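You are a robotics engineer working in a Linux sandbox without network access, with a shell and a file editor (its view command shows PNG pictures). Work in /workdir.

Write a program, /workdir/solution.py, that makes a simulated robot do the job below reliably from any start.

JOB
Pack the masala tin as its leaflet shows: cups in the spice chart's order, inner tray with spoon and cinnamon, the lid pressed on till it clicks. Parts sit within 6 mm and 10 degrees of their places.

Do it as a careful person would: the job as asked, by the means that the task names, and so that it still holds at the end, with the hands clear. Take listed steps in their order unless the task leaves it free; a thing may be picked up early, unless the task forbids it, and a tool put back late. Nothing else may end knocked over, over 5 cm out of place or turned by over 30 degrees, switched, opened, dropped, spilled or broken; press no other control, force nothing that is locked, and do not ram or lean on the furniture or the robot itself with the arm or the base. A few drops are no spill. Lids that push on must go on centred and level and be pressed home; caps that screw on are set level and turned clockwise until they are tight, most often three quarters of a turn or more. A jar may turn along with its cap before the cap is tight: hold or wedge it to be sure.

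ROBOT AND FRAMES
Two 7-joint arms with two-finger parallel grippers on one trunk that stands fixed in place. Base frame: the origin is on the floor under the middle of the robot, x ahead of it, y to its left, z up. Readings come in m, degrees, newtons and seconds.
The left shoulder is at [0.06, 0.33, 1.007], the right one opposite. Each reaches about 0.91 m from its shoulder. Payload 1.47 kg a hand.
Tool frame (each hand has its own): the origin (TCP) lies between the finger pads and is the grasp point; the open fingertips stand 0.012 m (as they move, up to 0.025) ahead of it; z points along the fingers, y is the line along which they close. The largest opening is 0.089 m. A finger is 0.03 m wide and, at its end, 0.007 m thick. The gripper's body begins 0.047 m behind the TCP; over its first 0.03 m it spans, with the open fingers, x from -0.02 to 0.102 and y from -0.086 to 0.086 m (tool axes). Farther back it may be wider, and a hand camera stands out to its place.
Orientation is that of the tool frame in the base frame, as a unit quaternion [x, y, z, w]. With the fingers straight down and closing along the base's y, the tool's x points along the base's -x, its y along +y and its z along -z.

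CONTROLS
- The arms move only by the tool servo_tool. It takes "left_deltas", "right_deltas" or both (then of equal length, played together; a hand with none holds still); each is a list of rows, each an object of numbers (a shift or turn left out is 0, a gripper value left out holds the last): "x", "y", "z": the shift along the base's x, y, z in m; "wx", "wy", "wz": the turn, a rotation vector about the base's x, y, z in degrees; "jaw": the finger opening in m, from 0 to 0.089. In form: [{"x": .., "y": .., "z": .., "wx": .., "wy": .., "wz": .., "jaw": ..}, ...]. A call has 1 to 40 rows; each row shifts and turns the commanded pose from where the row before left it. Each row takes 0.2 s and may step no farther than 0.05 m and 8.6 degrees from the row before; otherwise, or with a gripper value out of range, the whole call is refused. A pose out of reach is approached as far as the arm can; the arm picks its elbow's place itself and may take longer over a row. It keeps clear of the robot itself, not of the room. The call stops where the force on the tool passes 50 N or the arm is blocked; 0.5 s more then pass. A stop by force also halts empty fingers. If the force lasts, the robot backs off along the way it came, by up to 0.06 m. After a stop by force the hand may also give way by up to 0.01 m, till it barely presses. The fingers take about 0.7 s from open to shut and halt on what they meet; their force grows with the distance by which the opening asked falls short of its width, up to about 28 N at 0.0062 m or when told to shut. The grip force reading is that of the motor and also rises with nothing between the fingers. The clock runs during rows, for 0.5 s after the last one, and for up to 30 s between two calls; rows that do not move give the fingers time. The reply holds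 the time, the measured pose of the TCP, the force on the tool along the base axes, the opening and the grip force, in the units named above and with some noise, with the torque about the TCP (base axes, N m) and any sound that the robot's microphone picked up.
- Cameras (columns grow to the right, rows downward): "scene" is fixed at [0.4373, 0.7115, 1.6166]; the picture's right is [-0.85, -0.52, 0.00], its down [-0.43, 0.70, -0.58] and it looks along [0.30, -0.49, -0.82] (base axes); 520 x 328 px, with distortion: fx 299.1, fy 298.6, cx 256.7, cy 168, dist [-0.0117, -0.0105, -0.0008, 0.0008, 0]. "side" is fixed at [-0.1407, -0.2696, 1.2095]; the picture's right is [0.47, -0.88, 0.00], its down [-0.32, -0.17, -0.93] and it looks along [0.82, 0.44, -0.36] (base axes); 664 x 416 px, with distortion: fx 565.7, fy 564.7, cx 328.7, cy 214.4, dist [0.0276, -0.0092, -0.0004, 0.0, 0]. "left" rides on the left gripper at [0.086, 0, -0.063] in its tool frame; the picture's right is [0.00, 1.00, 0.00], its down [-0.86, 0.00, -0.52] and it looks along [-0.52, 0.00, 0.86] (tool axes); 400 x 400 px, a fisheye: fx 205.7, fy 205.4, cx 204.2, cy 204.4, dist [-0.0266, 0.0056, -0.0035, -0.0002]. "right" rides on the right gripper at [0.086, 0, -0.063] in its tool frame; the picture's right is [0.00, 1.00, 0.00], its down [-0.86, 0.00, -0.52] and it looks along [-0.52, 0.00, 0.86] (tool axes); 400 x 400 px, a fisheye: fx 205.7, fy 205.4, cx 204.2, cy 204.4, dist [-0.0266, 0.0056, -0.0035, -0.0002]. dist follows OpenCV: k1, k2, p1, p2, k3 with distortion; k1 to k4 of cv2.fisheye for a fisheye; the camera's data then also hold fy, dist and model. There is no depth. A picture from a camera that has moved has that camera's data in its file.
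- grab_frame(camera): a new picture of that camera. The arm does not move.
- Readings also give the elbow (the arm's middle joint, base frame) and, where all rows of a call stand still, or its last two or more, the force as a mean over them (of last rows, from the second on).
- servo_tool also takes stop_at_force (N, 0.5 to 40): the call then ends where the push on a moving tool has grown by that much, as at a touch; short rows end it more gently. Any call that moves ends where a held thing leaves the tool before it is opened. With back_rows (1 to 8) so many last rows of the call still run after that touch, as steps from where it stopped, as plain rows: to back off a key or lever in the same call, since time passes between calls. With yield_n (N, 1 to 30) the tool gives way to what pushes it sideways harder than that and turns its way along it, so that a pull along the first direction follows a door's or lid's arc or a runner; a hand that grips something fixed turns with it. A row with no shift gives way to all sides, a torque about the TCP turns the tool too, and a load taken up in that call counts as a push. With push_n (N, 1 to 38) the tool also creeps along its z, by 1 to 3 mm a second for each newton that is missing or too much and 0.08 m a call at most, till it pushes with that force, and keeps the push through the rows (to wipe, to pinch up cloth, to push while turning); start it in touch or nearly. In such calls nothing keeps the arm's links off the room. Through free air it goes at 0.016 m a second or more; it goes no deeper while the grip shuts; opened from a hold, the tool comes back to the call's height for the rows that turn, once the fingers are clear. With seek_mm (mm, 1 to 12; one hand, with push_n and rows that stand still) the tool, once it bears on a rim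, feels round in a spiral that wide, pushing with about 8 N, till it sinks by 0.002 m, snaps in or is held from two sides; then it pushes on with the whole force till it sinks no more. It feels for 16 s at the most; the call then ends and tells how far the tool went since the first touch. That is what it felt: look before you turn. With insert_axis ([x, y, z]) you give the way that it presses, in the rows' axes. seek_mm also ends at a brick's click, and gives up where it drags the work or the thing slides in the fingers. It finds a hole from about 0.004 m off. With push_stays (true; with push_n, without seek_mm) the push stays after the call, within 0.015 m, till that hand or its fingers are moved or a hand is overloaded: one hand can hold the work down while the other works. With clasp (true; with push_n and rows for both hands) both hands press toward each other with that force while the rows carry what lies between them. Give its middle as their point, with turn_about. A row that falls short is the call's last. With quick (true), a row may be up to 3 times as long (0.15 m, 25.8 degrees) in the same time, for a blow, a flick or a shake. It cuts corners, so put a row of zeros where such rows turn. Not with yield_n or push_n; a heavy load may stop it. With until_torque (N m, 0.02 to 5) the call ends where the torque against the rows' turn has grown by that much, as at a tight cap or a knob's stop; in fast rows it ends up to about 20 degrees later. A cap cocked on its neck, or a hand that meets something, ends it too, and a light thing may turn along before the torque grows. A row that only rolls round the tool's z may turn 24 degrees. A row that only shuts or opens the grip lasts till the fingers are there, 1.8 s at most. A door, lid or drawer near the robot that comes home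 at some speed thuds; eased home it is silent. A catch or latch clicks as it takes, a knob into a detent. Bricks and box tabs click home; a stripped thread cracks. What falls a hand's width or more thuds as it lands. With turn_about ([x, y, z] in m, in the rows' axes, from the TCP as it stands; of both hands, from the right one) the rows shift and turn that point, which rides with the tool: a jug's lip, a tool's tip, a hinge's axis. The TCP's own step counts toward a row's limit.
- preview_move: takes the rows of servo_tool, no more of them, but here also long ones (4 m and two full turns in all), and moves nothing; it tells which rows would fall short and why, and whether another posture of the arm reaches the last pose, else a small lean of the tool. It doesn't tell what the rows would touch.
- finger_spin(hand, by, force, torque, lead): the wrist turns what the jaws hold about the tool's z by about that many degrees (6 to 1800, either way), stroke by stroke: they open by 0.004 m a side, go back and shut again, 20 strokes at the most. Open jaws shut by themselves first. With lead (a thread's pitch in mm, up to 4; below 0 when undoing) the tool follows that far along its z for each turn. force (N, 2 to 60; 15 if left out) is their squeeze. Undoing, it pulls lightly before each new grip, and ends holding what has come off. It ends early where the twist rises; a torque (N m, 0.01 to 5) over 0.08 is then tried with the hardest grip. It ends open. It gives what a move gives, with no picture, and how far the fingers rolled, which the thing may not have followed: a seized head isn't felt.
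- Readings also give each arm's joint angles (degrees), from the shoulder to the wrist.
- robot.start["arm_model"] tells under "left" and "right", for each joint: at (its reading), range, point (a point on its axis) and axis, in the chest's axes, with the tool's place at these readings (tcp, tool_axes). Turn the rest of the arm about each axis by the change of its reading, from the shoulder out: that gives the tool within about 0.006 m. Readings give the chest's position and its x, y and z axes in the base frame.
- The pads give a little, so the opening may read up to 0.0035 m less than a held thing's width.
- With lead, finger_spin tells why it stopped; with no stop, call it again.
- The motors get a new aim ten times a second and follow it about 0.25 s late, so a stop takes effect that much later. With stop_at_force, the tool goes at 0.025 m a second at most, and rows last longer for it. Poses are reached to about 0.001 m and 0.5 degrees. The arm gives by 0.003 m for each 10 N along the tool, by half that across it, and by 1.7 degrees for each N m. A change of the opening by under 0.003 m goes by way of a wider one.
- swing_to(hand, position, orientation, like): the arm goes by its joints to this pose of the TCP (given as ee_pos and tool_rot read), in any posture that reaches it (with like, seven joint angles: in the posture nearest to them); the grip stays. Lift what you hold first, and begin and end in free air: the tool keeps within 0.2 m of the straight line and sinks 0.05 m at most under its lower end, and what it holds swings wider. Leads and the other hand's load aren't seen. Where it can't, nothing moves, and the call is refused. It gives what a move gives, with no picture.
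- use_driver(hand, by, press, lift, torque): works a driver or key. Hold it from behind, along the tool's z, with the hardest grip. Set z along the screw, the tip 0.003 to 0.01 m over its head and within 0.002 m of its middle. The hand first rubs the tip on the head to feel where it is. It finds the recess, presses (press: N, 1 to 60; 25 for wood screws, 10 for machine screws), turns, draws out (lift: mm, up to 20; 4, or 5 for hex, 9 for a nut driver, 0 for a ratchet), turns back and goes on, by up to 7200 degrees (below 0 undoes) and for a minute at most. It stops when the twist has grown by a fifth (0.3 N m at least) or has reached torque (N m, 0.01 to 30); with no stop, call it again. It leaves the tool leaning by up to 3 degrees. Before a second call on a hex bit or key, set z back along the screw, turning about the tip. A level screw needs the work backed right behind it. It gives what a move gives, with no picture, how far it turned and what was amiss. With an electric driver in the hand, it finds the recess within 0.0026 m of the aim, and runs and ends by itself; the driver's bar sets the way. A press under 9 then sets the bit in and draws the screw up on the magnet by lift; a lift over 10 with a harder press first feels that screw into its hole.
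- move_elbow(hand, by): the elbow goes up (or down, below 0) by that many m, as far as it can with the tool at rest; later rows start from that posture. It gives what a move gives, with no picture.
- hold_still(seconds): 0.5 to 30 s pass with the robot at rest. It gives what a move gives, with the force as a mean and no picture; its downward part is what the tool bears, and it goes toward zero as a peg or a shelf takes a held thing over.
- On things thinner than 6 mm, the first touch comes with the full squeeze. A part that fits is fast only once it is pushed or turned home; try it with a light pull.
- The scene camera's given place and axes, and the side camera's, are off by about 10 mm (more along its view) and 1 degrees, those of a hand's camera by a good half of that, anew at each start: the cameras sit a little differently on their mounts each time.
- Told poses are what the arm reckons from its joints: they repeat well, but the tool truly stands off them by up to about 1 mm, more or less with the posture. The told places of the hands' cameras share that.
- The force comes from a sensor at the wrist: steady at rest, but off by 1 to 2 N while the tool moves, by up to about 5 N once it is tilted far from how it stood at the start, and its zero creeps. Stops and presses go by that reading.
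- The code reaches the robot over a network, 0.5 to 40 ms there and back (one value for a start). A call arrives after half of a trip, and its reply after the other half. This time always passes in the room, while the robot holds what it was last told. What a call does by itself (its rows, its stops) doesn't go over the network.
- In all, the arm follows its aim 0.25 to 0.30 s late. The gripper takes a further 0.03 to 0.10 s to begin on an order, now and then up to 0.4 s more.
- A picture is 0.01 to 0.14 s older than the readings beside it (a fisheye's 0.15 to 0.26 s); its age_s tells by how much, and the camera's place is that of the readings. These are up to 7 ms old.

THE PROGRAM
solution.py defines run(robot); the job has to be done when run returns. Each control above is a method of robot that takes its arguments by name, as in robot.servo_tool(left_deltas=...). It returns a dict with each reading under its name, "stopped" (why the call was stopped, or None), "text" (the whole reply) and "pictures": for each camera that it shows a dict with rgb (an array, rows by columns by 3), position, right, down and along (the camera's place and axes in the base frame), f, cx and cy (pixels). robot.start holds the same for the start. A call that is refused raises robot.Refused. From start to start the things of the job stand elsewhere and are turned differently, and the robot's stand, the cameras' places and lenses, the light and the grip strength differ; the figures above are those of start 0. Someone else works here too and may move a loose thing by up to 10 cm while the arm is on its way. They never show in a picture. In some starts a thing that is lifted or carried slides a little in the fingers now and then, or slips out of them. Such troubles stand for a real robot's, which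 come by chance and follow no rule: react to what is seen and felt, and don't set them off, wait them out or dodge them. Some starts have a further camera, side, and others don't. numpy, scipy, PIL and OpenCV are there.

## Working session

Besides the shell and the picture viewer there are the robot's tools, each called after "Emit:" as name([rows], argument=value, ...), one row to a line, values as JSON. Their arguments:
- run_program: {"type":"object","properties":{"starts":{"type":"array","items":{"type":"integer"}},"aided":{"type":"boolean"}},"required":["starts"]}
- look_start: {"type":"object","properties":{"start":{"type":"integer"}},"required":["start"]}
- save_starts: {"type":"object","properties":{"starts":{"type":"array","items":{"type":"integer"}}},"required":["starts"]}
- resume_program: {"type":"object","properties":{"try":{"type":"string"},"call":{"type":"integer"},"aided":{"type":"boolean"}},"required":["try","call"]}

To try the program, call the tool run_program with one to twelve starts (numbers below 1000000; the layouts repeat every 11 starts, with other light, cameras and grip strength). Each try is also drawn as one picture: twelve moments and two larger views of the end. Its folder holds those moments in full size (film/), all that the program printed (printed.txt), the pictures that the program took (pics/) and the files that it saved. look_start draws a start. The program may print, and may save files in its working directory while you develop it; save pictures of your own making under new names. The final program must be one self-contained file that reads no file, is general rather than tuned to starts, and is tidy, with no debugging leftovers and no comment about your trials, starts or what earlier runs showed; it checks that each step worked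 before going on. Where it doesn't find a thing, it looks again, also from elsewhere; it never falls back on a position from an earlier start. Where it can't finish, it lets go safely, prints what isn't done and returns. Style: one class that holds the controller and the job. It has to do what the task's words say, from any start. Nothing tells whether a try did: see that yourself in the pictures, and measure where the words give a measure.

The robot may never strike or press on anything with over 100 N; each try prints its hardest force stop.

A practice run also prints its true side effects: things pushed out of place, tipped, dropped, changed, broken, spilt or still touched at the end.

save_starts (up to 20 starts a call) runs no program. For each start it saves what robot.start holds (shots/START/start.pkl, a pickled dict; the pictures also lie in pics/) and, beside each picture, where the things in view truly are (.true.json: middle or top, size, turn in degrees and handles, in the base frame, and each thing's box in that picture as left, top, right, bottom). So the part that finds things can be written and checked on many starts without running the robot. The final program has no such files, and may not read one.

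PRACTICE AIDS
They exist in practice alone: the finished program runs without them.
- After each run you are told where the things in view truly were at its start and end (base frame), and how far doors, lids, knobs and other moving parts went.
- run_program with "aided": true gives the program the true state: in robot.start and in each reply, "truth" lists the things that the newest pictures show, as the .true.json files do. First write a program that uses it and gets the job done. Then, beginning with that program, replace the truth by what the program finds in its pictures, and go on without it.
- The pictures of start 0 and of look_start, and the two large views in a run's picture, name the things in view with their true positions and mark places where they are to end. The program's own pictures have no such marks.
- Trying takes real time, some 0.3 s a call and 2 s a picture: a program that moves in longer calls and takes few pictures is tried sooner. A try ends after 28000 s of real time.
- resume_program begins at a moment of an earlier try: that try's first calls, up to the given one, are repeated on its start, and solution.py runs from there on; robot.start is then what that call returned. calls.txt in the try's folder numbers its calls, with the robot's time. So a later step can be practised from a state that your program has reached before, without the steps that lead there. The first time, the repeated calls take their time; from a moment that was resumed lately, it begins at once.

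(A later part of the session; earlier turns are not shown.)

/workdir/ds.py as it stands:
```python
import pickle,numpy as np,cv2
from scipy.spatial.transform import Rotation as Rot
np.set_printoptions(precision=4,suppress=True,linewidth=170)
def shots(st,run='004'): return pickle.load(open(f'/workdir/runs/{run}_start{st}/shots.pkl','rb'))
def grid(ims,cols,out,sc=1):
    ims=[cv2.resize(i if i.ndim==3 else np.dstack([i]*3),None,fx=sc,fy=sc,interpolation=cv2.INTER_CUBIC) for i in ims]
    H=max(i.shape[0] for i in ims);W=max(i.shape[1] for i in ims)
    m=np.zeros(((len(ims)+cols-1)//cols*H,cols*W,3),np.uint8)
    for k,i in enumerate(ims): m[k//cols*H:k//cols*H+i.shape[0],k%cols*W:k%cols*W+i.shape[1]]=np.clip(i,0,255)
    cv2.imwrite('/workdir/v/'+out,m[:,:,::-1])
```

```bash
cd /workdir && cat job.py
```

```text
# ---------------------------------------------------------------- the controller and the job

class TinPacker:
    """A step that goes wrong raises InterruptedError and is taken up anew; RuntimeError ends the job."""

    def __init__(self, robot):
        self.robot = robot
        self.reply = robot.start
        self.hand = 'left'
        self.held = None
        self.mounts = {hand: np.zeros(6) for hand in SHOULDERS}
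        self.things = {}
        self.pattern_turn = 0.0
        self.tries = dict.fromkeys(STEPS, 0)
        self.clicked = False

    # ------------------------------------------------------------ moving the working hand

    def pose(self):
        tool = Rotation.from_quat(self.reply[self.hand + '_tool_rot']).as_matrix()
        return np.array(self.reply[self.hand + '_ee_pos']), tool

    def gap(self):
        return self.reply[self.hand + '_finger_gap']

    def foot(self):
        """Where the middle of the held part's underside is."""
        tcp, tool = self.pose()
        return tcp + tool @ self.held.offset

    def play(self, rows, **options):
        """Runs rows, listens for the lid's click and notices when what the hand holds is gone."""
        self.reply = self.robot.servo_tool(**{self.hand + '_deltas': rows}, **options)
        hold = self.held
        if not hold:
            return
        heard = ' '.join(line for line in self.reply['text'].splitlines() if 'heard' in line)
        self.clicked |= hold.name == 'lid' and ('snap' in heard or 'click' in heard)
        if self.gap() < hold.width - 0.005 or 'left the tool' in (self.reply['stopped'] or ''):
            self.things[hold.name].xy, self.things[hold.name].lost = self.foot()[:2], True
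            self.held = None
            self.set_jaw(hold.width + 0.007)
            raise InterruptedError(f'the {hold.name} slipped out of the fingers')

    def set_jaw(self, opening):
        self.play([{'jaw': float(opening)}, {}, {}])

    def move(self, tcp, tool, step=0.03, jaw=None, touch=None):
        """Goes straight to a pose, or with touch until it meets that force. Tells how far it is from there."""
        options = {'stop_at_force': touch} if touch else {}
        for _ in range(3):
            place, axes = self.pose()
            turn = Rotation.from_matrix(tool @ axes.T).as_rotvec(degrees=True)
            count = int(np.ceil(max(length(tcp - place) / step, length(turn) / 7, 1)))
            row = dict(zip(('x', 'y', 'z', 'wx', 'wy', 'wz'), (np.r_[tcp - place, turn] / count).tolist()))
            if jaw is not None:
                row['jaw'] = jaw
            self.play([row] * min(count, 38) + [{}, {}], **options)
            short = length(tcp - self.pose()[0])
            if short < 0.0012 or self.reply['stopped']:
                break
        return short

    def go(self, tcp, tool, jaw=None):
        """A move through free air."""
        if self.move(tcp, tool, 0.02 if self.held else 0.035, jaw) > 0.006:
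            raise InterruptedError(f'the {self.hand} arm fell short ({self.reply["stopped"]})')

    def rise(self):
        """Straight up until the fingers and what they hold are above everything on the table."""
        tcp, tool = self.pose()
        tips = tcp[2] + finger_length(self.gap()) * tool[2, 2] - HALF_PAD * abs(tool[2, 0])
        lowest = self.foot()[2] if self.held else tips
        if lowest < CARRY - 0.003:
            self.move(tcp + [0, 0, CARRY - lowest], tool, 0.012 if self.held else 0.02)

    def park(self):
        self.rise()
        self.go(PARKS[self.hand], tool_axes(0, 10), OPEN)

    def straighten(self, hand):
        """Swings an arm that is in free air to its usual posture, elbow up."""
        self.reply = self.robot.swing_to(hand=hand, position=(PARKS[hand] + [-0.03, 0, 0.05]).tolist(), like=ELBOW_UP,
                                         orientation=Rotation.from_matrix(tool_axes(0, 10)).as_quat().tolist())

    def use(self, hand):
        """Makes this the working hand, with the other one out of its way."""
        if hand != self.hand:
            self.park()
            self.hand = hand
        self.rise()

    # ------------------------------------------------------------ looking

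    def shoot(self):
        return (self.robot.grab_frame(camera=self.hand)['pictures'][self.hand], self.hand, *self.pose(), self.gap())

    def view_of(self, shot):
        return make_view(*shot, self.mounts[shot[1]])

    def look(self):
        """A view from where the hand is. What the hand holds is measured and then masked."""
        view = self.view_of(self.shoot())
        if self.held:
            part = PARTS[self.held.name]
            if self.held.name not in STICKS:
                self.measure_hold(view)
            outline = self.foot()[:2] + (part.radius + 0.002) * heading(np.arange(0, 360, 15))
            top = part.height if self.held.name in STICKS else part.ring[0]
            hide(view, np.array([at_height(outline, self.foot()[2] + z) for z in (0.0, top)]))
        return view

    def measure_hold(self, view):
        """Finds from the place and size of a held round part's edge whether it has slid along the finger pads."""
        name, foot, (height, radius) = self.held.name, self.foot(), PARTS[self.held.name].ring
        kind = 'rim' if name == 'salt' else 'spice' if name in CUPS else 'disc'
        fit = fit_ring(view, foot[:2], foot[2] + height, radius, 0.008, 0.08 * radius, kind)
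        if fit.score > 0.8:
            middle = view.place + radius / fit.radius * (at_height(fit.xy, foot[2] + height) - view.place)
            slide = (middle - [0, 0, height] - foot) @ self.pose()[1] * [1, 0, 1]
            self.held.offset = self.held.offset + slide * min(1, length(slide) / 0.003)

    def aim(self, hand, camera, yaw):
        """Brings a hand's camera to this place, or as near as the arm reaches."""
        self.use(hand)
        tilts = [self.held.tilt] if self.held else range(12, 32, 2)
        for back, tilt in itertools.product(np.arange(0, 0.3, 0.01), tilts):
            tool = tool_axes(yaw, tilt)
            tcp = camera - tool @ CAMERA - at_height(back * heading(ahead(hand, camera)), 0.0)
            if self.held:
                tcp[2] = CARRY - (tool @ self.held.offset)[2]
            if in_reach(hand, tcp, tool):
                return self.go(tcp, tool, None if self.held else OPEN)
        raise InterruptedError('no place to look from is in reach')

    def survey(self):
        """Looks over the table with both hands, finds how their cameras truly sit, and notes where things are."""
        for hand in SHOULDERS:
            self.straighten(hand)
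        shots = []
        for hand, camera, yaw in STANDS:
            self.aim(hand, np.array(camera), yaw)
            shots.append(self.shoot())
        for doubt in (0.05, 0.01):
            sightings = [seen for shot in shots for seen in see_round_things(self.view_of(shot), doubt)]
            if len(sightings) < 8:
                raise RuntimeError('too little is seen on the table')
            self.mounts = fit_mounts(sightings)
        views = [self.view_of(shot) for shot in shots]
        sightings = [seen for view in views for seen in see_round_things(view)]
        sightings += [seen for view in views for name in STICKS for seen in see_sticks(view, name, TABLE)]
        self.things = {seen.name: seen for seen in sorted(sightings, key=lambda seen: seen.rank)}
        if 'tray' in self.things:
            self.spot(self.things['tray'].view, 'tray')

    def in_tin(self, xy):
        return 'tin' in self.things and length(xy - self.things['tin'].xy) < TIN_INSIDE

    def see_on(self, view, name, base):
        """A part on this level: on the table and outside the tin, or on a higher one and inside it. Or None."""
        known = self.things.get(name)
        if name == 'tray' and base != TABLE:
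            return see_packed_tray(view, self.things['tin'].xy) if 'tin' in self.things else None
        seen = see(view, name, base, [known] if known and known.base == base else [])
        return seen if seen and (name == 'tin' or self.in_tin(seen.xy) == (base != TABLE)) else None

    def spot(self, view, name):
        """Looks for a thing on each level that it can lie on, and notes its place. Tells whether it is there."""
        levels = {TABLE, PARTS[name].seat} | ({CUP_RIMS} if name in CUPS else set())
        found = [seen for seen in (self.see_on(view, name, base) for base in levels) if seen]
        if found:
            seen = max(found, key=lambda seen: seen.rank)
            if name == 'tin' and name in self.things:
                self.follow_tin(view, seen.xy)
            self.things[name] = seen
        return bool(found)

    def note_others(self, view):
        """Keeps up with round things that have been moved about on the table."""
        for seen in see_round_things(view):
            known = self.things.get(seen.name)
            if seen.rank > 0.7 and seen.name != 'tin' and not self.in_tin(seen.xy):
                if not known or (known.base == TABLE and length(seen.xy - known.xy) > 0.01):
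                    self.things[seen.name] = seen

    def search(self, name):
        """Looks for a thing from above where it last was, then from all over the table at two heights."""
        stands = [(hand, np.array(camera) - [0, 0, lower], yaw) for lower in (0, 0.05) for hand, camera, yaw in STANDS]
        if name in self.things:
            last = self.things[name].xy
            hand = 'left' if last[1] > -0.05 else 'right'
            stands.sort(key=lambda stand: length(stand[1][:2] - last))
            stands.insert(0, (hand, at_height(np.maximum(last, (0.62, -0.3)), 0.98), ahead(hand, last)))
        for stand in stands:
            self.aim(*stand)
            view = self.look()
            self.note_others(view)
            if self.spot(view, name):
                return
        raise RuntimeError(f'the {name} is nowhere to be seen')

    def inside(self):
        """The parts in the tin, the held one apart."""
        return {name: thing for name, thing in self.things.items()
                if thing.base != TABLE and not (self.held and self.held.name == name)}

    def follow_tin(self, view, middle):
        """Notes the tin's new place and that of all in it. If it has been moved far, it may also have been turned."""
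        before, inside, turns = self.things['tin'].xy, self.inside(), []
        if length(middle - before) > 0.01 and 'tray' in inside:
            tray = see_packed_tray(view, middle)
            turns = [wrapped(tray.yaw - inside['tray'].yaw, 180)] if tray else []
        elif length(middle - before) > 0.01:
            turns = [wrapped(bearing(cup.xy - middle) - bearing(inside[cup.name].xy - before))
                     for cup in see_cups(view, TIN_FLOOR) if cup.name in CHART and cup.name in inside]
        turn = float(np.median(turns)) if turns else 0.0
        for thing in inside.values():
            thing.xy, thing.yaw = middle + turned(thing.xy - before, turn), thing.yaw + turn
        self.things['tin'].xy, self.pattern_turn = middle, self.pattern_turn + turn

    def inspect(self):
        """Looks into the tin from above, and notes where it stands and how its top layer lies.

        With a part in the hand the sight is poorer, so small differences are then put down to that.
        """
        tin = self.things['tin']
        for aside in ((0, 0), (0, 0), (-0.07, 0.07), (-0.07, -0.07), (0, 0)):
            self.aim('left', at_height(tin.xy + aside, 0.97), ahead('left', tin.xy))
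            view = self.look()
            middle = see_tin(view, tin.xy)
            shift = np.inf if middle is None else length(middle - tin.xy)
            if self.held and shift < 0.003:
                return
            if middle is not None:
                self.follow_tin(view, middle)
            if shift < 0.02:
                break
        else:
            tin.lost = True
            raise InterruptedError('the tin is not where it was')
        inside = self.inside()
        for name, thing in inside.items():
            if not self.held and not (name in CUPS and 'tray' in inside):
                self.things[name] = self.see_on(view, name, thing.base) or thing

    # ------------------------------------------------------------ where the parts belong

    def goal(self, name):
        """The place and turn that a part is to have."""
        middle, turn, tray = self.things['tin'].xy, self.pattern_turn, self.inside().get('tray')
        if name in CHART:
            return middle + CHART_RADIUS * heading(CHART[name] + turn), turn
        if name in FRAMES and tray:
            turn += wrapped(tray.yaw - turn, 180)
            return tray.xy + turned([0.0, FRAMES[name]], turn), turn
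        return middle, turn

    def is_packed(self, name):
        thing, part = self.things.get(name), PARTS[name]
        if name == 'lid':
            return self.clicked
        if name not in self.inside() or thing.lost or thing.base != part.seat or not thing.upright:
            return False
        xy, yaw = self.goal(name)
        near, square_on = (0.004, 6) if self.tries[name] < 4 else (0.006, 10)
        askew = abs(wrapped(thing.yaw - yaw, part.repeat)) if part.repeat else 0.0
        return length(thing.xy - xy) < near and askew < square_on

    def packed_cups(self):
        return [thing.xy for name, thing in self.inside().items() if thing.base == TIN_FLOOR]

    def roomiest(self, name):
        """The point near a cup's place that leaves it most room from the wall and from the cups already in."""
        offsets = square(0.003, 0.00025).reshape(-1, 2)
        places, radius = self.goal(name)[0] + offsets, PARTS[name].radius
        room = np.min([TIN_INSIDE - radius - length(places - self.things['tin'].xy)]
                      + [length(places - other) - 2 * radius for other in self.packed_cups()], axis=0)
        return places[np.argmax(np.minimum(room, 0.0015) - 0.3 * length(offsets))]

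    # ------------------------------------------------------------ planning grips

    def clearance(self, name, base, tcp, tool, gap):
        """The least distance between the gripper, come down to this pose, and the things round a part on this level."""
        points, room = tcp + gripper_points(gap) @ tool.T, 1.0
        for other, thing in self.things.items():
            top = thing.base + PARTS[other].height
            if other == name or top <= base or (other == 'tray' and base > CUP_RIMS):
                continue
            offsets = points[:, :2] - thing.xy
            if other in STICKS:
                beside = -stick_shape(other, turned(offsets, -thing.yaw))[0]
            elif other == 'tin' and base != TABLE:
                beside = TIN_INSIDE - length(offsets)
            else:
                beside = length(offsets) - PARTS[other].radius
            room = min(room, np.maximum(beside, points[:, 2] - top).min())
        return room

    def packing_yaw(self, hold, spare=0.0):
        """The tool's yaw with which a part held this way can go to its place, or None."""
        part, (xy, turn) = PARTS[hold.name], self.goal(hold.name)
        straight = ahead('left', xy)
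        if hold.name in CHART:
            outward = wrapped(CHART[hold.name] + turn - straight, 180) + straight
            yaws = [outward + np.clip(straight - outward, -lean, lean) for lean in (0, 3, 6)]
        elif part.repeat:
            yaws = [wrapped(turn + hold.twist - straight, part.repeat) + straight]
        else:
            yaws = [straight]
        return next((yaw for yaw in yaws if can_work('left', hold, xy, part.seat, yaw, spare)), None)

    def plan_grip(self, hand, name, packing):
        """The most upright and roomy grip on a part, or None; if packing, one with which it can be put in."""
        thing, part = self.things[name], PARTS[name]
        straight, by_ends, plans = ahead(hand, thing.xy), not thing.upright and thing.base == TABLE, []
        if name == 'tray':
            yaws = thing.yaw + np.arange(0, 360, 90)
        elif name in STICKS:
            yaws = thing.yaw + np.array([0, 180]) + 90 * by_ends
        else:
            yaws = straight + np.arange(-90, 91, 15)
        for yaw in wrapped(yaws):
            for tilt in range(-14 * by_ends, 31 if packing else 47, 2):
                hold = make_hold(name, wrapped(yaw - thing.yaw), tilt)
                if (can_work(hand, hold, thing.xy, thing.base, yaw)
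                        and not (packing and self.packing_yaw(hold, 0.005) is None)):
                    room = self.clearance(name, thing.base, *pose_for(hold, thing.xy, thing.base, yaw), hold.opening)
                    plans.append(SimpleNamespace(hand=hand, yaw=yaw, hold=hold, room=room,
                                                 cost=tilt + 0.05 * abs(yaw - straight) + 3000 * max(0.006 - room, 0)))
                    if room > 0.006 or tilt >= 0:
                        break
        return min(plans, key=lambda plan: plan.cost, default=None)

    # ------------------------------------------------------------ handling

    def pick(self, plan):
        """Looks at a part once more from just above it, grips it and lifts it."""
        name, hold = plan.hold.name, plan.hold
        part, before = PARTS[name], self.things[name]
        self.use(plan.hand)
        self.go(*pose_for(hold, before.xy, CARRY - part.hold + 0.004, plan.yaw), hold.opening)
        view = self.look()
        self.note_others(view)
        found = self.spot(view, name)
        thing = self.things[name]
        thing.lost = True
        if not found:
            raise InterruptedError(f'the {name} is not where it was')
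        turn = wrapped(thing.yaw - before.yaw, part.repeat) if part.repeat else 0.0
        if (length(thing.xy - before.xy) > 0.008 or abs(turn) > 5
                or (thing.base, thing.upright) != (before.base, before.upright)):
            thing.lost = False
            raise InterruptedError(f'the {name} lies otherwise than planned for')
        tcp, tool = pose_for(hold, thing.xy, thing.base, plan.yaw + turn)
        self.go(at_height(tcp[:2], self.pose()[0][2] - 0.004), tool)
        if self.move(tcp, tool, 0.005, touch=5) > 0.004:
            raise InterruptedError(f'the fingers met something on the way to the {name}')
        self.set_jaw(0.0)
        if abs(self.gap() - hold.width) > 0.004:
            self.set_jaw(hold.opening)
            raise InterruptedError(f'the fingers missed the {name}')
        self.held, thing.lost = hold, False
        self.rise()

    def release(self, base, yaw):
        """Opens the fingers just enough to let the part go, and draws them up."""
        hold, thing = self.held, self.things[self.held.name]
        thing.xy, thing.base, thing.yaw = self.foot()[:2], base, yaw - hold.twist
        self.held = None
        self.set_jaw(hold.width + 0.007)
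        self.rise()

    def put_down(self):
        """Sets the held part on a free spot that suits the left hand, turned as nearly as may be as it is to end."""
        hold, part = self.held, PARTS[self.held.name]
        self.rise()
        spots = (square(0.3, 0.02) + (0.6, 0.1)).reshape(-1, 2)
        spots = spots[on_table(spots, part.radius + 0.015) & (spots[:, 1] > -0.12)]
        room = np.min([length(spots - thing.xy) - PARTS[name].radius
                       for name, thing in self.things.items() if name != hold.name], axis=0)
        cost = (10 * np.maximum(max(part.radius, 0.05) + 0.02 - room, 0) + 0.3 * length(spots - self.foot()[:2])
                + 2 * np.maximum(length(spots - SHOULDERS['left'][:2]) - 0.65, 0) + np.maximum(0.61 - spots[:, 0], 0))
        for index in np.argsort(cost):
            xy = spots[index]
            yaw = ahead(self.hand, xy)
            if part.repeat and not hold.by_ends:
                yaw = np.clip(wrapped(hold.twist + self.pattern_turn, part.repeat), -90, 90)
            if room[index] > part.radius + 0.008 and can_work(self.hand, hold, xy, TABLE, yaw):
                self.go(*pose_for(hold, xy, CARRY, yaw))
                self.move(*pose_for(hold, xy, TABLE - 0.002, yaw), 0.004, touch=4)
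                if self.foot()[2] < TABLE + 0.02:
                    return self.release(TABLE, yaw)
                self.rise()
        raise RuntimeError(f'there is no room to put the {hold.name} down')

    def relay(self, name):
        """Moves a part that the left hand cannot pack from where it lies. An overturned spoon is rolled on the way."""
        plans = [plan for plan in (self.plan_grip(hand, name, packing=False) for hand in SHOULDERS) if plan]
        if not plans:
            raise RuntimeError(f'neither hand can grip the {name}')
        self.pick(min(plans, key=lambda plan: plan.cost))
        if not self.held.by_ends:
            return self.put_down()
        self.held.tilt = 62
        self.put_down()
        self.things[name].lost = True
        self.park()
        self.straighten(self.hand)

    def slide_cup(self, name):
        """Shifts a cup in the tin to its place by the inside of its rim, as there is no room for fingers round it."""
        xy, gap, play = self.things[name].xy, 0.022, 0.003
        shift, yaw = self.roomiest(name) - xy, ahead('left', xy)
        for tilt in range(0, 31, 2):
            tool = tool_axes(yaw, tilt)
            tcp = at_height(xy, CUP_RIMS - 0.0065 + corner_drop(tilt)) - finger_length(gap) * tool[:, 2]
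            if in_reach('left', tcp + [0, 0, 0.045], tool, 0.005):
                break
        self.use('left')
        self.go(tcp + [0, 0, 0.045], tool, gap)
        if self.move(tcp, tool, 0.003, touch=3) < 0.003:
            self.move(tcp + at_height(shift * (1 + play / length(shift)), 0.0), tool, 0.002, touch=6)
        self.rise()

    def lower_cup(self, yaw):
        """Lowers a cup between the others, until it stands or the fingers are just above their rims."""
        hold, xy = self.held, self.roomiest(self.held.name)
        inward = xy + 0.1 * (self.things['tin'].xy - xy)
        self.go(*pose_for(hold, inward, CARRY, yaw))
        if self.move(*pose_for(hold, inward, CUP_RIMS + 0.007, yaw), 0.005, touch=4) > 0.003:
            return False
        self.move(*pose_for(hold, xy, CUP_RIMS + 0.006, yaw), 0.003)
        tcp, tool = pose_for(hold, xy, TIN_FLOOR, yaw)
        if self.packed_cups() and self.clearance(hold.name, TIN_FLOOR, tcp, tool, hold.width + 0.007) < 0.001:
            tcp[2] = CUP_RIMS + 0.0015 + corner_drop(hold.tilt) - finger_length(self.gap()) * tool[2, 2]
        self.move(tcp, tool, 0.003, touch=4)
        return self.foot()[2] < CUP_RIMS - 0.01

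    def lower_flat(self, yaw):
        """Lowers the tray, the cinnamon, the spoon or the lid until it rests."""
        hold, seat = self.held, PARTS[self.held.name].seat
        xy = self.goal(hold.name)[0]
        self.go(*pose_for(hold, xy, CARRY, yaw))
        self.move(*pose_for(hold, xy, seat - 0.003, yaw), 0.002, touch=4)
        return self.foot()[2] < seat + 0.005

    def press_lid(self):
        """Presses the lid straight down, harder each time, until it clicks."""
        for force in (20, 28, 35):
            self.play([{}] * 10, push_n=force, insert_axis=[0, 0, -1])
            if self.clicked:
                return True
        return False

    def put_in(self):
        """Carries the held part to the tin and sets it in its place."""
        name = self.held.name
        self.inspect()
        yaw = self.packing_yaw(self.held)
        if yaw is None:
            raise InterruptedError(f'the place of the {name} is out of reach')
        down = self.lower_cup(yaw) if name in CUPS else self.lower_flat(yaw)
        if not down or (name == 'lid' and not self.press_lid()):
            raise InterruptedError(f'the {name} does not go in')
        self.release(PARTS[name].seat, yaw)

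    def check(self, name):
        """Looks at how a part has come to lie in the tin; it counts as lost unless it is seen there."""
        self.things[name].lost = True
        self.inspect()

    # ------------------------------------------------------------ the job

    def advance(self, name):
        """Does the next thing that brings a part nearer to its place."""
        if self.held:
            self.put_down()
            return self.inspect()
        for wanted in ('tin', name):
            if wanted not in self.things or self.things[wanted].lost:
                return self.search(wanted)
        thing = self.things[name]
        plan = self.plan_grip('left', name, packing=True) if thing.upright else None
        if thing.base == TIN_FLOOR and (not plan or plan.room < 0.001 or length(thing.xy - self.goal(name)[0]) < 0.02):
            self.slide_cup(name)
        elif plan:
            self.pick(plan)
            self.put_in()
        else:
            return self.relay(name)
        self.tries[name] += 1
        if not self.clicked:
            self.check(name)

    def undone(self):
        return [name for name in STEPS if not self.is_packed(name)]

    def pack(self):
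        self.survey()
        self.search('tin')
        moves = dict.fromkeys(STEPS, 0)
        while self.undone():
            name = self.undone()[0]
            moves[name] += 1
            if moves[name] > 20:
                raise RuntimeError(f'the {name} cannot be brought to its place')
            try:
                self.advance(name)
            except InterruptedError as mishap:
                print(f'Taking it up anew: {mishap}.')

    def withdraw(self):
        """Sets down what is still held and takes the hand away."""
        for step in ([self.put_down] if self.held else []) + [self.park]:
            try:
                step()
            except (InterruptedError, RuntimeError, self.robot.Refused) as trouble:
                print(f'While withdrawing: {trouble}.')

    def work(self):
        try:
            self.pack()
            print('The tin is packed and its lid has clicked.')
        except (InterruptedError, RuntimeError, self.robot.Refused) as trouble:
            print(f'Stopped: {trouble}. Not in place: {", ".join(self.undone())}.')
        self.withdraw()


def run(robot):
    TinPacker(robot).work()
```

```bash
cd /workdir && cat dbg.py rv.py crop.py; ls; ls runs | tail -20; cat xp.py
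```

```text
# ---- development recorder
import pickle, time, traceback
np.set_printoptions(precision=1, suppress=True, linewidth=200)
NM={'chilli':'chilli powder cup','mustard':'mustard seed cup','turmeric':'turmeric cup','salt':'salt cup','coriander':'coriander seed cup','clove':'clove cup','cardamom':'cardamom cup','tin':'masala tin','tray':'inner tray','lid':'masala tin lid','spoon':'spice spoon','cinnamon':'cinnamon stick'}
class Rec(TinPacker):
    def __init__(s, robot):
        super().__init__(SimpleNamespace(start=robot.start, Refused=robot.Refused, servo_tool=s.servo, grab_frame=robot.grab_frame, swing_to=robot.swing_to)); s.real = robot; s.T = {}; s.shots = []; s.lines = []; s.calls = 0; s.truth(robot.start)
    def log(s, *a): s.lines.append(f"[{s.calls} t{s.reply['t']:.0f}] " + ' '.join(map(str, a)))
    def truth(s, r):
        tr = r.get('truth') or []
        if isinstance(tr, dict): tr = tr.get('things', [])
        for t in tr:
            for n in NM:
                if NM[n] == t['name']:
                    o = s.T.get(n)
                    if o and not (s.held and s.held.name == n) and o['centre'][2] < PARTS[n].seat + PARTS[n].height / 2 + 0.01 and length(np.subtract(o['centre'], t['centre'])[:2]) > 0.004: s.log('  ~moved', n, o['centre'], '->', t['centre'], 'yaw', o['yaw'], t['yaw'], 'tilt', t['tilt'])
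                    s.T[n] = t
    def play(s, rows, **o):
        s.calls += 1
        super().play(rows, **o)
    def servo(s, **kw):
        r = s.real.servo_tool(**kw); h = [l for l in r['text'].splitlines() if 'heard' in l]; rows = kw[s.hand + '_deltas']
        if r['stopped'] or h:
            s.log('  stop', str(r['stopped']).replace('stopped in ', '').replace('the force on the tool changed by as much as', 'F')[:60], '/%d' % len(rows), h or '', r[s.hand + '_ee_pos'], r[s.hand + '_force'], 'gap', r[s.hand + '_finger_gap'],
                  'foot %.4f' % (r[s.hand + '_ee_pos'][2] + (Rotation.from_quat(r[s.hand + '_tool_rot']).as_matrix() @ s.held.offset)[2]) if s.held else '')
        return r
    def shoot(s):
        s.calls += 1
        r = s.robot.grab_frame(camera=s.hand); s.truth(r)
        shot = (r['pictures'][s.hand], s.hand, *s.pose(), s.gap())
        s.shots.append(dict(shot=shot, T=dict(s.T), held=s.held and (s.held.name, s.foot(), s.held.tilt), mount=s.mounts[s.hand], where=[f.name for f in traceback.extract_stack()[-7:-1]], call=s.calls))
        return shot
    def measure_hold(s, view):
        foot = s.foot(); n = s.held.name; super().measure_hold(view)
        t = s.T.get(n); rel = lambda p: np.r_[turned((p - foot)[:2], -bearing(s.pose()[1][:, 0])), (p - foot)[2]] * 1e3
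        if t: s.log('  hold', n, '#%d' % (len(s.shots) - 1), 'applied', rel(s.foot()), 'true', rel(np.array(t['centre']) - [0, 0, PARTS[n].height / 2]), t['tilt'], 'gap', s.gap())
    def slide_cup(s, n): s.log('SLIDE', n); super().slide_cup(n)
    def roomiest(s, n):
        p = super().roomiest(n); s.room = p - s.goal(n)[0]; return p
    def pick(s, plan):
        s.log('PICK', plan.hold.name, plan.hand, 'yaw %.0f tilt %d room %.0f' % (plan.yaw, plan.hold.tilt, plan.room * 1e3), 'OVER' * (not s.things[plan.hold.name].upright), s.things[plan.hold.name].xy.round(3).tolist()); super().pick(plan)
    def search(s, n): s.log('SEARCH', n); super().search(n)
    def put_down(s): s.log('PUTDOWN'); super().put_down()
    def advance(s, n):
        try: super().advance(n)
        except InterruptedError as e: s.log('!!', e); raise
    def check(s, n):
        super().check(n); g, y = s.goal(n); t = s.T.get(n); tin = s.things['tin'].xy
        s.log('CHECK', n, '#%d' % (len(s.shots) - 1), 'lost' * s.things[n].lost, 's%.2f' % s.things[n].fit.score, (s.things[n].xy - g) * 1e3, 'yaw %.0f' % s.things[n].yaw, *(('aimed', s.room * 1e3) if n in CUPS else ()), *(('true', (np.subtract(t['centre'], s.T['tin']['centre'])[:2] - (g - tin)) * 1e3, t['centre'][2], t['tilt'], t['yaw'] + 90, 'tinerr', (tin - s.T['tin']['centre'][:2]) * 1e3) if t else ()))
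    def survey(s):
        super().survey(); s.calls += 2
        s.log('SURVEY', {h: (m * ([1e3] * 3 + [57.3] * 3)).round(1).tolist() for h, m in s.mounts.items()}, 'missing', [n for n in NM if n not in s.things], [(n, ((t.xy - s.T[n]['centre'][:2]) * 1e3).round(0).tolist()) for n, t in s.things.items() if n in s.T and length(t.xy - s.T[n]['centre'][:2]) > 0.003])
def run(robot):
    p = Rec(robot)
    try: XP(p) if 'XP' in globals() else p.work()
    finally:
        p.log('END cpu %.0f' % time.process_time()); open('log.txt', 'w').write('\n'.join(p.lines) + '\n'); pickle.dump(p.shots, open('shots.pkl', 'wb'))
import pickle,sys,numpy as np,cv2,glob
from ds import grid
import core as V
np.set_printoptions(precision=4,suppress=True,linewidth=170)
NM={'chilli':'chilli powder cup','mustard':'mustard seed cup','turmeric':'turmeric cup','salt':'salt cup','coriander':'coriander seed cup','clove':'clove cup','cardamom':'cardamom cup','tin':'masala tin','tray':'inner tray','lid':'masala tin lid','spoon':'spice spoon','cinnamon':'cinnamon stick'}
def load(r): return pickle.load(open(f'/workdir/runs/{r}/shots.pkl','rb'))
def view(s):
    v=V.make_view(*s['shot'],s['mount']); v.rgb=s['shot'][0]['rgb']; return v
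def draw(v,edges=(),sc=2,gamma=0.8):
    im=cv2.resize((255*(v.rgb/255.)**gamma).astype(np.uint8),None,fx=sc,fy=sc,interpolation=cv2.INTER_CUBIC)
    for e,c in edges:
        for p in e: cv2.circle(im,(int((p[0]+.5)*sc),int((p[1]+.5)*sc)),1,c,-1)
    return im
if __name__=='__main__':
    S=load(sys.argv[1]); ks=[int(k) for k in sys.argv[2:]]
    grid([draw(view(S[k]),sc=1 if len(ks)>2 else 2) for k in ks],min(4,len(ks)),'a.png')
from rv import *
from core import *
def crop(s,name,half=0.055,n=300,gamma=0.8,c=None):
    v=view(s); c=np.array(s['T'][name]['centre']) if c is None else c
    p=project(v,c[None,None])[0,0]; h=half/pixel_size(v,c); k=n/2/h
    M=np.float32([[k,0,n/2-p[0]*k],[0,k,n/2-p[1]*k]])
    return cv2.warpAffine((255*(v.rgb/255.)**gamma).astype(np.uint8),M,(n,n),flags=cv2.INTER_CUBIC)
aid1.py
cal0.py
col0.py
core.py
core_v1.py
corr.pkl
crop.py
dbg.py
ds.py
e1.py
e2.py
e3.py
e4.py
e5.py
geo.py
job.py
job_v1.py
kin.py
mm.py
mont.py
obs.pkl
per0.py
pics
runs
rv.py
shots
solution.py
start0
t0.py
t1.py
t2.py
t3.py
t4.py
t5.py
t6.py
tv.py
v
v1.py
v2.py
v3.py
vis.py
xp.py
005_start0
006_start2
007_start2
008_start2
009_start0
009_start1
009_start3
009_start4
009_start6
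009_start7
010_start6
011_start7
012_start7
013_start4
014_start0
014_start10
014_start3
014_start5
014_start8
014_start9
def adopt(p, mounts):
    p.mounts = {h: np.array(m) / ([1e3] * 3 + [57.3] * 3) for h, m in mounts.items()}
    for cam in ('scene', 'side'):
        try: p.truth(p.real.grab_frame(camera=cam))
        except Exception: pass
    tin = np.array(p.T['tin']['centre'][:2])
    for n, t in p.T.items():
        xy = np.array(t['centre'][:2]); ins = n != 'tin' and length(xy - tin) < 0.08
        p.things[n] = SimpleNamespace(name=n, xy=xy, base=PARTS[n].seat if ins else TABLE, yaw=t['yaw'] + 90, upright=True, lost=False, rank=1, fit=SimpleNamespace(score=0))
def XP(p):
    adopt(p, {'left': [4.7, 0.5, -9.5, 0.2, 0.2, -0.1], 'right': [2.9, 2.1, -9.1, 0.9, 0.4, -0.1]})
    p.held = make_hold('lid', 0, 28); print(p.reply['left_ee_pos'], p.foot())
    print(p.press_lid(), p.reply['text'], p.foot())
    p.release(0.792, 0); p.park()
```

```bash
cd /workdir && for s in 0 5; do echo == $s; cat runs/014_start$s/log.txt | cut -c1-220; done
```

```text
== 0
[22 t37] SURVEY {'left': [-0.6, 2.9, 2.7, -0.1, -0.2, 0.0], 'right': [6.1, -1.6, -6.2, -0.1, -0.3, -0.5]} missing [] []
[22 t37] SEARCH tin
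[25 t58] PICK chilli left yaw -31 tilt 0 room 18  [0.612, -0.006]
[33 t72]   hold chilli #11 applied [ 0.1  0.  -0.3] true [ 0.8 -0.9 -0.8] 0 gap 0.0556
[37 t78]   stop row 17 (left hand): F was asked; the commanded pose now lies /17  [0.6752, 0.206, 0.792] [-0.1, -0.2, -0.3] gap 0.0556 foot 0.7442
[41 t88] CHECK chilli #12  s0.96 [-0.1 -0.7] yaw 0 aimed [0. 0.] true [-1.2  0.2] 0.762 0 -25.0 tinerr [-1.6  0.9]
[41 t88] PICK mustard left yaw -1 tilt 0 room 8  [0.594, 0.324]
[49 t102]   hold mustard #14 applied [-0.1 -0.  -0.1] true [ 1.7 -0.7  0.2] 1 gap 0.0533
[57 t118] CHECK mustard #15  s0.98 [-4.3  2.5] yaw 0 aimed [0. 0.] true [-4.8  3.2] 0.762 0 78.0 tinerr [-1.4  0.8]
[57 t118] SLIDE mustard
[59 t120]   stop row 17 (left hand): F was asked; the commanded pose now lies /18  [0.7291, 0.2076, 0.8037] [0.4, -0.3, 0.6] gap 0.0224 
[62 t127] CHECK mustard #16  s0.98 [-3.9  1.9] yaw 0 aimed [ 3. -3.] true [-3.8  2.2] 0.762 0 77.0 tinerr [-1.7  0.7]
[62 t127] SLIDE mustard
[65 t130]   stop row 17 (left hand): F was asked; the commanded pose now lies /18  [0.7295, 0.2078, 0.8025] [0.0, -0.4, 0.0] gap 0.0224 
[68 t137] CHECK mustard #17  s0.98 [-4.3  1.6] yaw 0 aimed [ 3. -3.] true [-4.8  2.2] 0.762 0 77.0 tinerr [-1.7  0.8]
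[68 t137] SLIDE mustard
[70 t139]   stop row 17 (left hand): F was asked; the commanded pose now lies /18  [0.7287, 0.2072, 0.8029] [-0.6, -0.1, 0.6] gap 0.0216 
[73 t147] CHECK mustard #18  s0.99 [-4.2  1.3] yaw 0 aimed [ 3. -3.] true [-3.8  2.2] 0.762 0 77.0 tinerr [-1.8  0.8]
[73 t147] PICK turmeric left yaw 9 tilt 6 room 38  [0.581, 0.41]
[82 t163]   hold turmeric #20 applied [-0.6 -0.  -1.2] true [ 0.9 -0.2  0.2] 0 gap 0.0551
[90 t177] CHECK turmeric #21  s0.98 [-1.2 -0.1] yaw 0 aimed [0. 0.] true [-0.5  0. ] 0.762 0 9.0 tinerr [-1.6  0.9]
[90 t177] PICK salt left yaw -43 tilt 2 room 17  [0.578, -0.148]
[98 t194]   hold salt #23 applied [0. 0. 0.] true [ 0.9 -0.5 -0. ] 0 gap 0.0533
[107 t208] CHECK salt #24  s0.67 [-1.1  0.3] yaw 0 aimed [-0.8  0. ] true [-1.  0.] 0.762 0 41.0 tinerr [-1.7  1.2]
[107 t208] PICK coriander left yaw 18 tilt 4 room 24  [0.734, 0.549]
[115 t225]   hold coriander #26 applied [ 0.1  0.  -0.2] true [ 1.1 -0.5 -1. ] 0 gap 0.0549
[124 t241] CHECK coriander #27  s0.89 [-1.7  0.4] yaw 0 aimed [0. 0.] true [-1.8 -0.2] 0.762 0 -75.0 tinerr [-1.7  0.7]
[124 t241] PICK clove right yaw 11 tilt 0 room 19  [0.572, -0.233]
[131 t255] PUTDOWN
[134 t263]   stop row 3 (right hand): F was asked; the commanded pose now lies /3  [0.6214, -0.0001, 0.7878] [-0.7, 0.0, 0.1] gap 0.0551 foot 0.7403
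[136 t267] PICK clove left yaw -30 tilt 0 room 14  [0.622, 0.0]
[139 t274]   ~moved clove [0.573, -0.233, 0.758] -> [0.622, 0.001, 0.758] yaw -73.0 -53.0 tilt 0
[146 t287]   hold clove #30 applied [-0.2  0.  -0.5] true [ 1.3 -0.8 -0.5] 0 gap 0.0556
[154 t303] CHECK clove #31  s0.95 [-0.9  1.2] yaw 0 aimed [-1.  0.] true [-1.2 -0.2] 0.762 0 126.0 tinerr [-1.4  1.1]
[154 t303] PICK cardamom left yaw 23 tilt 0 room 92  [0.557, 0.541]
[163 t322]   hold cardamom #33 applied [-0.1 -0.  -0. ] true [ 0.5 -0.6  0.2] 0 gap 0.0556
[171 t334] CHECK cardamom #34  s0.93 [-0.7  1.5] yaw 0 aimed [-0.8  0.5] true [-1.5  1. ] 0.762 0 5.0 tinerr [-1.6  1.1]
[171 t334] PICK tray left yaw -6 tilt 0 room 87  [0.757, 0.389]
[179 t351]   hold tray #36 applied [-0.3 -0.   0.1] true [ 0.3 -0.4  0.4] 1 gap 0.0177
[181 t352]   hold tray #37 applied [-0.2 -0.   0. ] true [ 1.4 -1.1 -0.3] 1 gap 0.0177
[183 t354]   hold tray #38 applied [-0.1  0.   0. ] true [ 1.4 -0.1 -0.6] 0 gap 0.0177
[185 t358]   stop row 21 (left hand): F was asked; the commanded pose now lies /22  [0.7055, 0.1558, 0.8107] [0.1, -0.4, 0.0] gap 0.0177 foot 0.7802
[189 t367] CHECK tray #39  s0.93 [0.1 0.1] yaw 1 true [0. 0.] 0.789 0 1.0 tinerr [-0.9  0.8]
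[189 t367] PICK cinnamon right yaw -24 tilt 0 room 71  [0.598, -0.315]
[197 t382] PUTDOWN
[199 t386]   stop row 22 (right hand): F was asked; the commanded pose now lie /22  [0.6208, -0.0003, 0.7662] [0.3, 0.0, 0.0] gap 0.0237 foot 0.7397
[201 t394] PICK cinnamon left yaw 0 tilt 0 room 24  [0.621, -0.0]
[205 t402]   ~moved cinnamon [0.598, -0.315, 0.746] -> [0.62, 0.0, 0.746] yaw -114.0 -90.0 tilt 0
[215 t420]   stop row 19 (left hand): F was asked; the commanded pose now lies /20  [0.707, 0.1137, 0.8111] [0.0, -0.6, 0.7] gap 0.0231 foot 0.7846
[219 t429] CHECK cinnamon #43  s0.98 [-0.6 -0.2] yaw 1 true [-1.1  0.1] 0.789 0 1.0 tinerr [-1.2  1. ]
[219 t429] PICK spoon right yaw -25 tilt 0 room 10  [0.731, -0.222]
[227 t447] PUTDOWN
[229 t450]   stop row 22 (right hand): F was asked; the commanded pose now lie /22  [0.6152, -0.0004, 0.7667] [0.4, -0.1, 0.0] gap 0.012 foot 0.7402
[231 t458] PICK spoon left yaw 0 tilt 0 room 26  [0.62, -0.0]
[234 t465]   ~moved spoon [0.73, -0.221, 0.745] -> [0.621, 0.0, 0.745] yaw -116.0 -90.0 tilt 0
[242 t481]   stop row 19 (left hand): F was asked; the commanded pose now lies /20  [0.7006, 0.1976, 0.8099] [-0.3, -0.6, 0.4] gap 0.012 foot 0.7834
[246 t490] CHECK spoon #47  s0.93 [2.  0.2] yaw 2 true [1.4 0.1] 0.788 0 1.0 tinerr [-1.  1.]
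[246 t490] PICK spoon left yaw 2 tilt 0 room 13 OVER [0.707, 0.198]
[248 t493] !! the spoon lies otherwise than planned for
[248 t493] PICK lid left yaw -30 tilt 26 room 60  [0.772, -0.073]
[256 t510]   hold lid #50 applied [0. 0. 0.] true [ 1.4 -0.1 -0.2] 1 gap 0.0296
[258 t512]   stop row 14 (left hand): F was asked; the commanded pose now lies /16  [0.695, 0.1581, 0.8431] [-1.3, 0.1, -0.5] gap 0.0296 foot 0.7926
[259 t515]   stop None /10 ['heard: snap'] [0.6964, 0.1575, 0.8413] [-10.0, 2.6, 18.9] gap 0.0296 foot 0.7910
[262 t524] END cpu 40
== 5
[21 t36] SURVEY {'left': [-4.2, -2.0, 10.8, 0.1, -0.3, 0.1], 'right': [-1.0, 5.6, -2.3, -0.0, 0.0, -0.0]} missing [] []
[21 t36] SEARCH tin
[24 t56] PICK chilli left yaw -37 tilt 0 room 6  [0.593, -0.066]
[32 t71]   hold chilli #11 applied [-0.  0. -0.] true [ 1.   0.7 -0.2] 0 gap 0.0557
[40 t86] CHECK chilli #12  s0.97 [-0.  -0.5] yaw 0 aimed [0. 0.] true [-1.3  0.2] 0.762 0 -22.0 tinerr [-1.8 -0.6]
[40 t86] PICK mustard left yaw -12 tilt 6 room 38  [0.566, 0.227]
[49 t101]   hold mustard #14 applied [ 0.   0.  -0.1] true [ 1.8  1.4 -0.8] 0 gap 0.0545
[57 t116] CHECK mustard #15  s0.99 [-2.7 -0.2] yaw 0 aimed [0. 0.] true [-2.8  0.2] 0.762 0 81.0 tinerr [-1.7 -0.7]
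[57 t116] PICK turmeric left yaw 10 tilt 12 room 37  [0.596, 0.421]
[65 t132]   hold turmeric #17 applied [0.1 0.  0.1] true [1.  1.7 0.2] 0 gap 0.0547
[73 t145] CHECK turmeric #18  s0.97 [-0.1  1.9] yaw 0 aimed [0. 0.] true [-0.5  2. ] 0.762 0 -14.0 tinerr [-1.9 -0.8]
[73 t145] PICK salt left yaw -43 tilt 0 room 28  [0.564, -0.146]
[82 t163]   hold salt #20 applied [0. 0. 0.] true [1.  1.2 0.3] 0 gap 0.0557
[90 t176] CHECK salt #21  s0.65 [-0.5  0.1] yaw 0 aimed [-0.2  0. ] true [0. 0.] 0.762 0 14.0 tinerr [-1.8 -0.9]
[90 t176] PICK coriander left yaw 19 tilt 10 room 54  [0.765, 0.573]
[99 t196]   hold coriander #23 applied [ 0.5 -0.   0.7] true [2.  1.6 0.9] 0 gap 0.0557
[107 t210] CHECK coriander #24  s0.89 [0.2 0.8] yaw 0 aimed [0. 0.] true [0.2 0.8] 0.762 0 -66.0 tinerr [-2.1 -0.8]
[107 t210] PICK clove right yaw 11 tilt 0 room 50  [0.578, -0.233]
[114 t224] PUTDOWN
[116 t227]   stop row 22 (right hand): F was asked; the commanded pose now lie /22  [0.6004, -0.0006, 0.787] [-0.2, -0.5, 0.4] gap 0.0547 foot 0.7395
[118 t235] PICK clove left yaw -31 tilt 0 room 23  [0.6, -0.001]
[122 t243]   ~moved clove [0.577, -0.232, 0.758] -> [0.601, 0.0, 0.758] yaw -89.0 -69.0 tilt 0
[129 t256]   hold clove #27 applied [ 0. -0.  0.] true [ 1.6  1.8 -0.2] 1 gap 0.0531
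[137 t272] CHECK clove #28  s0.96 [-1.5  1.7] yaw 0 aimed [0. 0.] true [-2.3  1.8] 0.762 0 115.0 tinerr [-1.8 -0.8]
[137 t272] PICK cardamom left yaw 23 tilt 0 room 92  [0.588, 0.554]
[146 t291]   hold cardamom #30 applied [ 0.2 -0.  -0. ] true [ 1.9  0.7 -1.3] 0 gap 0.0557
[154 t303] CHECK cardamom #31  s0.97 [-0.4  0.9] yaw 0 aimed [-0.8  1.3] true [-1.5  1. ] 0.762 0 1.0 tinerr [-1.8 -0.8]
[154 t303] PICK tray left yaw 10 tilt 2 room 78  [0.77, 0.376]
[165 t324]   hold tray #33 applied [ 0.5 -0.   0.6] true [2.4 1.8 0.9] 0 gap 0.0177
[167 t325]   hold tray #34 applied [ 0.1 -0.   0.3] true [1.9 1.8 0.3] 0 gap 0.0177
[169 t327]   hold tray #35 applied [-0.1  0.   0.3] true [1.9 1.2 0.5] 0 gap 0.0177
[171 t330]   hold tray #36 applied [0.1 0.  0.1] true [1.5 1.2 0.1] 1 gap 0.0177
[173 t332]   hold tray #37 applied [ 0. -0.  0.] true [ 1.9  0.9 -0.3] 0 gap 0.0177
[173 t332] !! the tin is not where it was
[173 t332] PUTDOWN
[175 t335]   stop row 22 (left hand): F was asked; the commanded pose now lies /22  [0.6191, 0.3195, 0.7698] [0.2, -0.4, 0.4] gap 0.0177 foot 0.7400
[179 t345] SEARCH tin
[181 t347] PICK tray left yaw 0 tilt 0 room 42  [0.621, 0.32]
[192 t365]   hold tray #41 applied [-0.  0.  0.] true [ 1.8  1.5 -0.3] 0 gap 0.0177
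[194 t366]   hold tray #42 applied [ 0.  -0.  -0.1] true [ 1.9  1.1 -1.2] 0 gap 0.0177
[196 t368]   hold tray #43 applied [-0.   0.  -0.1] true [ 1.2  1.  -1.1] 1 gap 0.0177
[198 t371]   stop row 21 (left hand): F was asked; the commanded pose now lies /22  [0.7264, 0.1458, 0.8116] [0.2, 0.0, 0.4] gap 0.0177 foot 0.7808
[202 t380] CHECK tray #44  s0.97 [0.4 0.3] yaw 0 true [0. 0.] 0.789 0 0.0 tinerr [-1.4 -1.1]
[202 t380] PICK cinnamon right yaw 4 tilt 0 room 42  [0.689, -0.329]
[209 t395] PUTDOWN
[211 t400]   stop row 21 (right hand): F was asked; the commanded pose now lie /22  [0.5997, 0.0004, 0.7661] [0.1, -0.3, 0.6] gap 0.0232 foot 0.7396
[213 t408] PICK cinnamon left yaw 0 tilt 2 room 18  [0.6, 0.001]
[216 t414]   ~moved cinnamon [0.688, -0.329, 0.746] -> [0.6, 0.0, 0.746] yaw -86.0 -90.0 tilt 0
[224 t430]   stop row 19 (left hand): F was asked; the commanded pose now lies /20  [0.7272, 0.1043, 0.814] [0.5, -0.4, 0.9] gap 0.0232 foot 0.7869
[228 t439] CHECK cinnamon #48  s0.97 [-1.5 -0.3] yaw 2 true [-2.8 -0.1] 0.789 0 2.0 tinerr [-1.7 -1.2]
[228 t439] PICK spoon right yaw -3 tilt 0 room 10  [0.743, -0.22]
[235 t455] PUTDOWN
[240 t466]   stop row 2 (right hand): F was asked; the commanded pose now lies /3  [0.5946, -0.0001, 0.7658] [0.0, -0.6, 0.7] gap 0.012 foot 0.7393
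[242 t470] PICK spoon left yaw 0 tilt 0 room 19  [0.6, -0.0]
[245 t476]   ~moved spoon [0.741, -0.218, 0.745] -> [0.6, 0.0, 0.745] yaw -93.0 -90.0 tilt 0
[254 t493]   stop row 20 (left hand): F was asked; the commanded pose now lies /20  [0.7222, 0.1878, 0.8092] [0.5, -0.4, 0.7] gap 0.012 foot 0.7827
[258 t502] CHECK spoon #52  s0.93 [ 2.8 -0.2] yaw 4 true [1.4 0.2] 0.788 0 2.0 tinerr [-1.8 -0.7]
[258 t502] PICK lid left yaw -31 tilt 22 room 51  [0.747, -0.075]
[267 t520]   hold lid #54 applied [0. 0. 0.] true [-0.2  1.8 -0.4] 0 gap 0.0297
[269 t522]   stop row 15 (left hand): F was asked; the commanded pose now lies /16  [0.7187, 0.148, 0.8425] [0.3, -0.8, 0.7] gap 0.0297 foot 0.7924
[270 t526]   stop None /10 ['heard: snap'] [0.7201, 0.1474, 0.8397] [-7.0, 2.2, 17.2] gap 0.0297 foot 0.7897
[275 t537] END cpu 39
```

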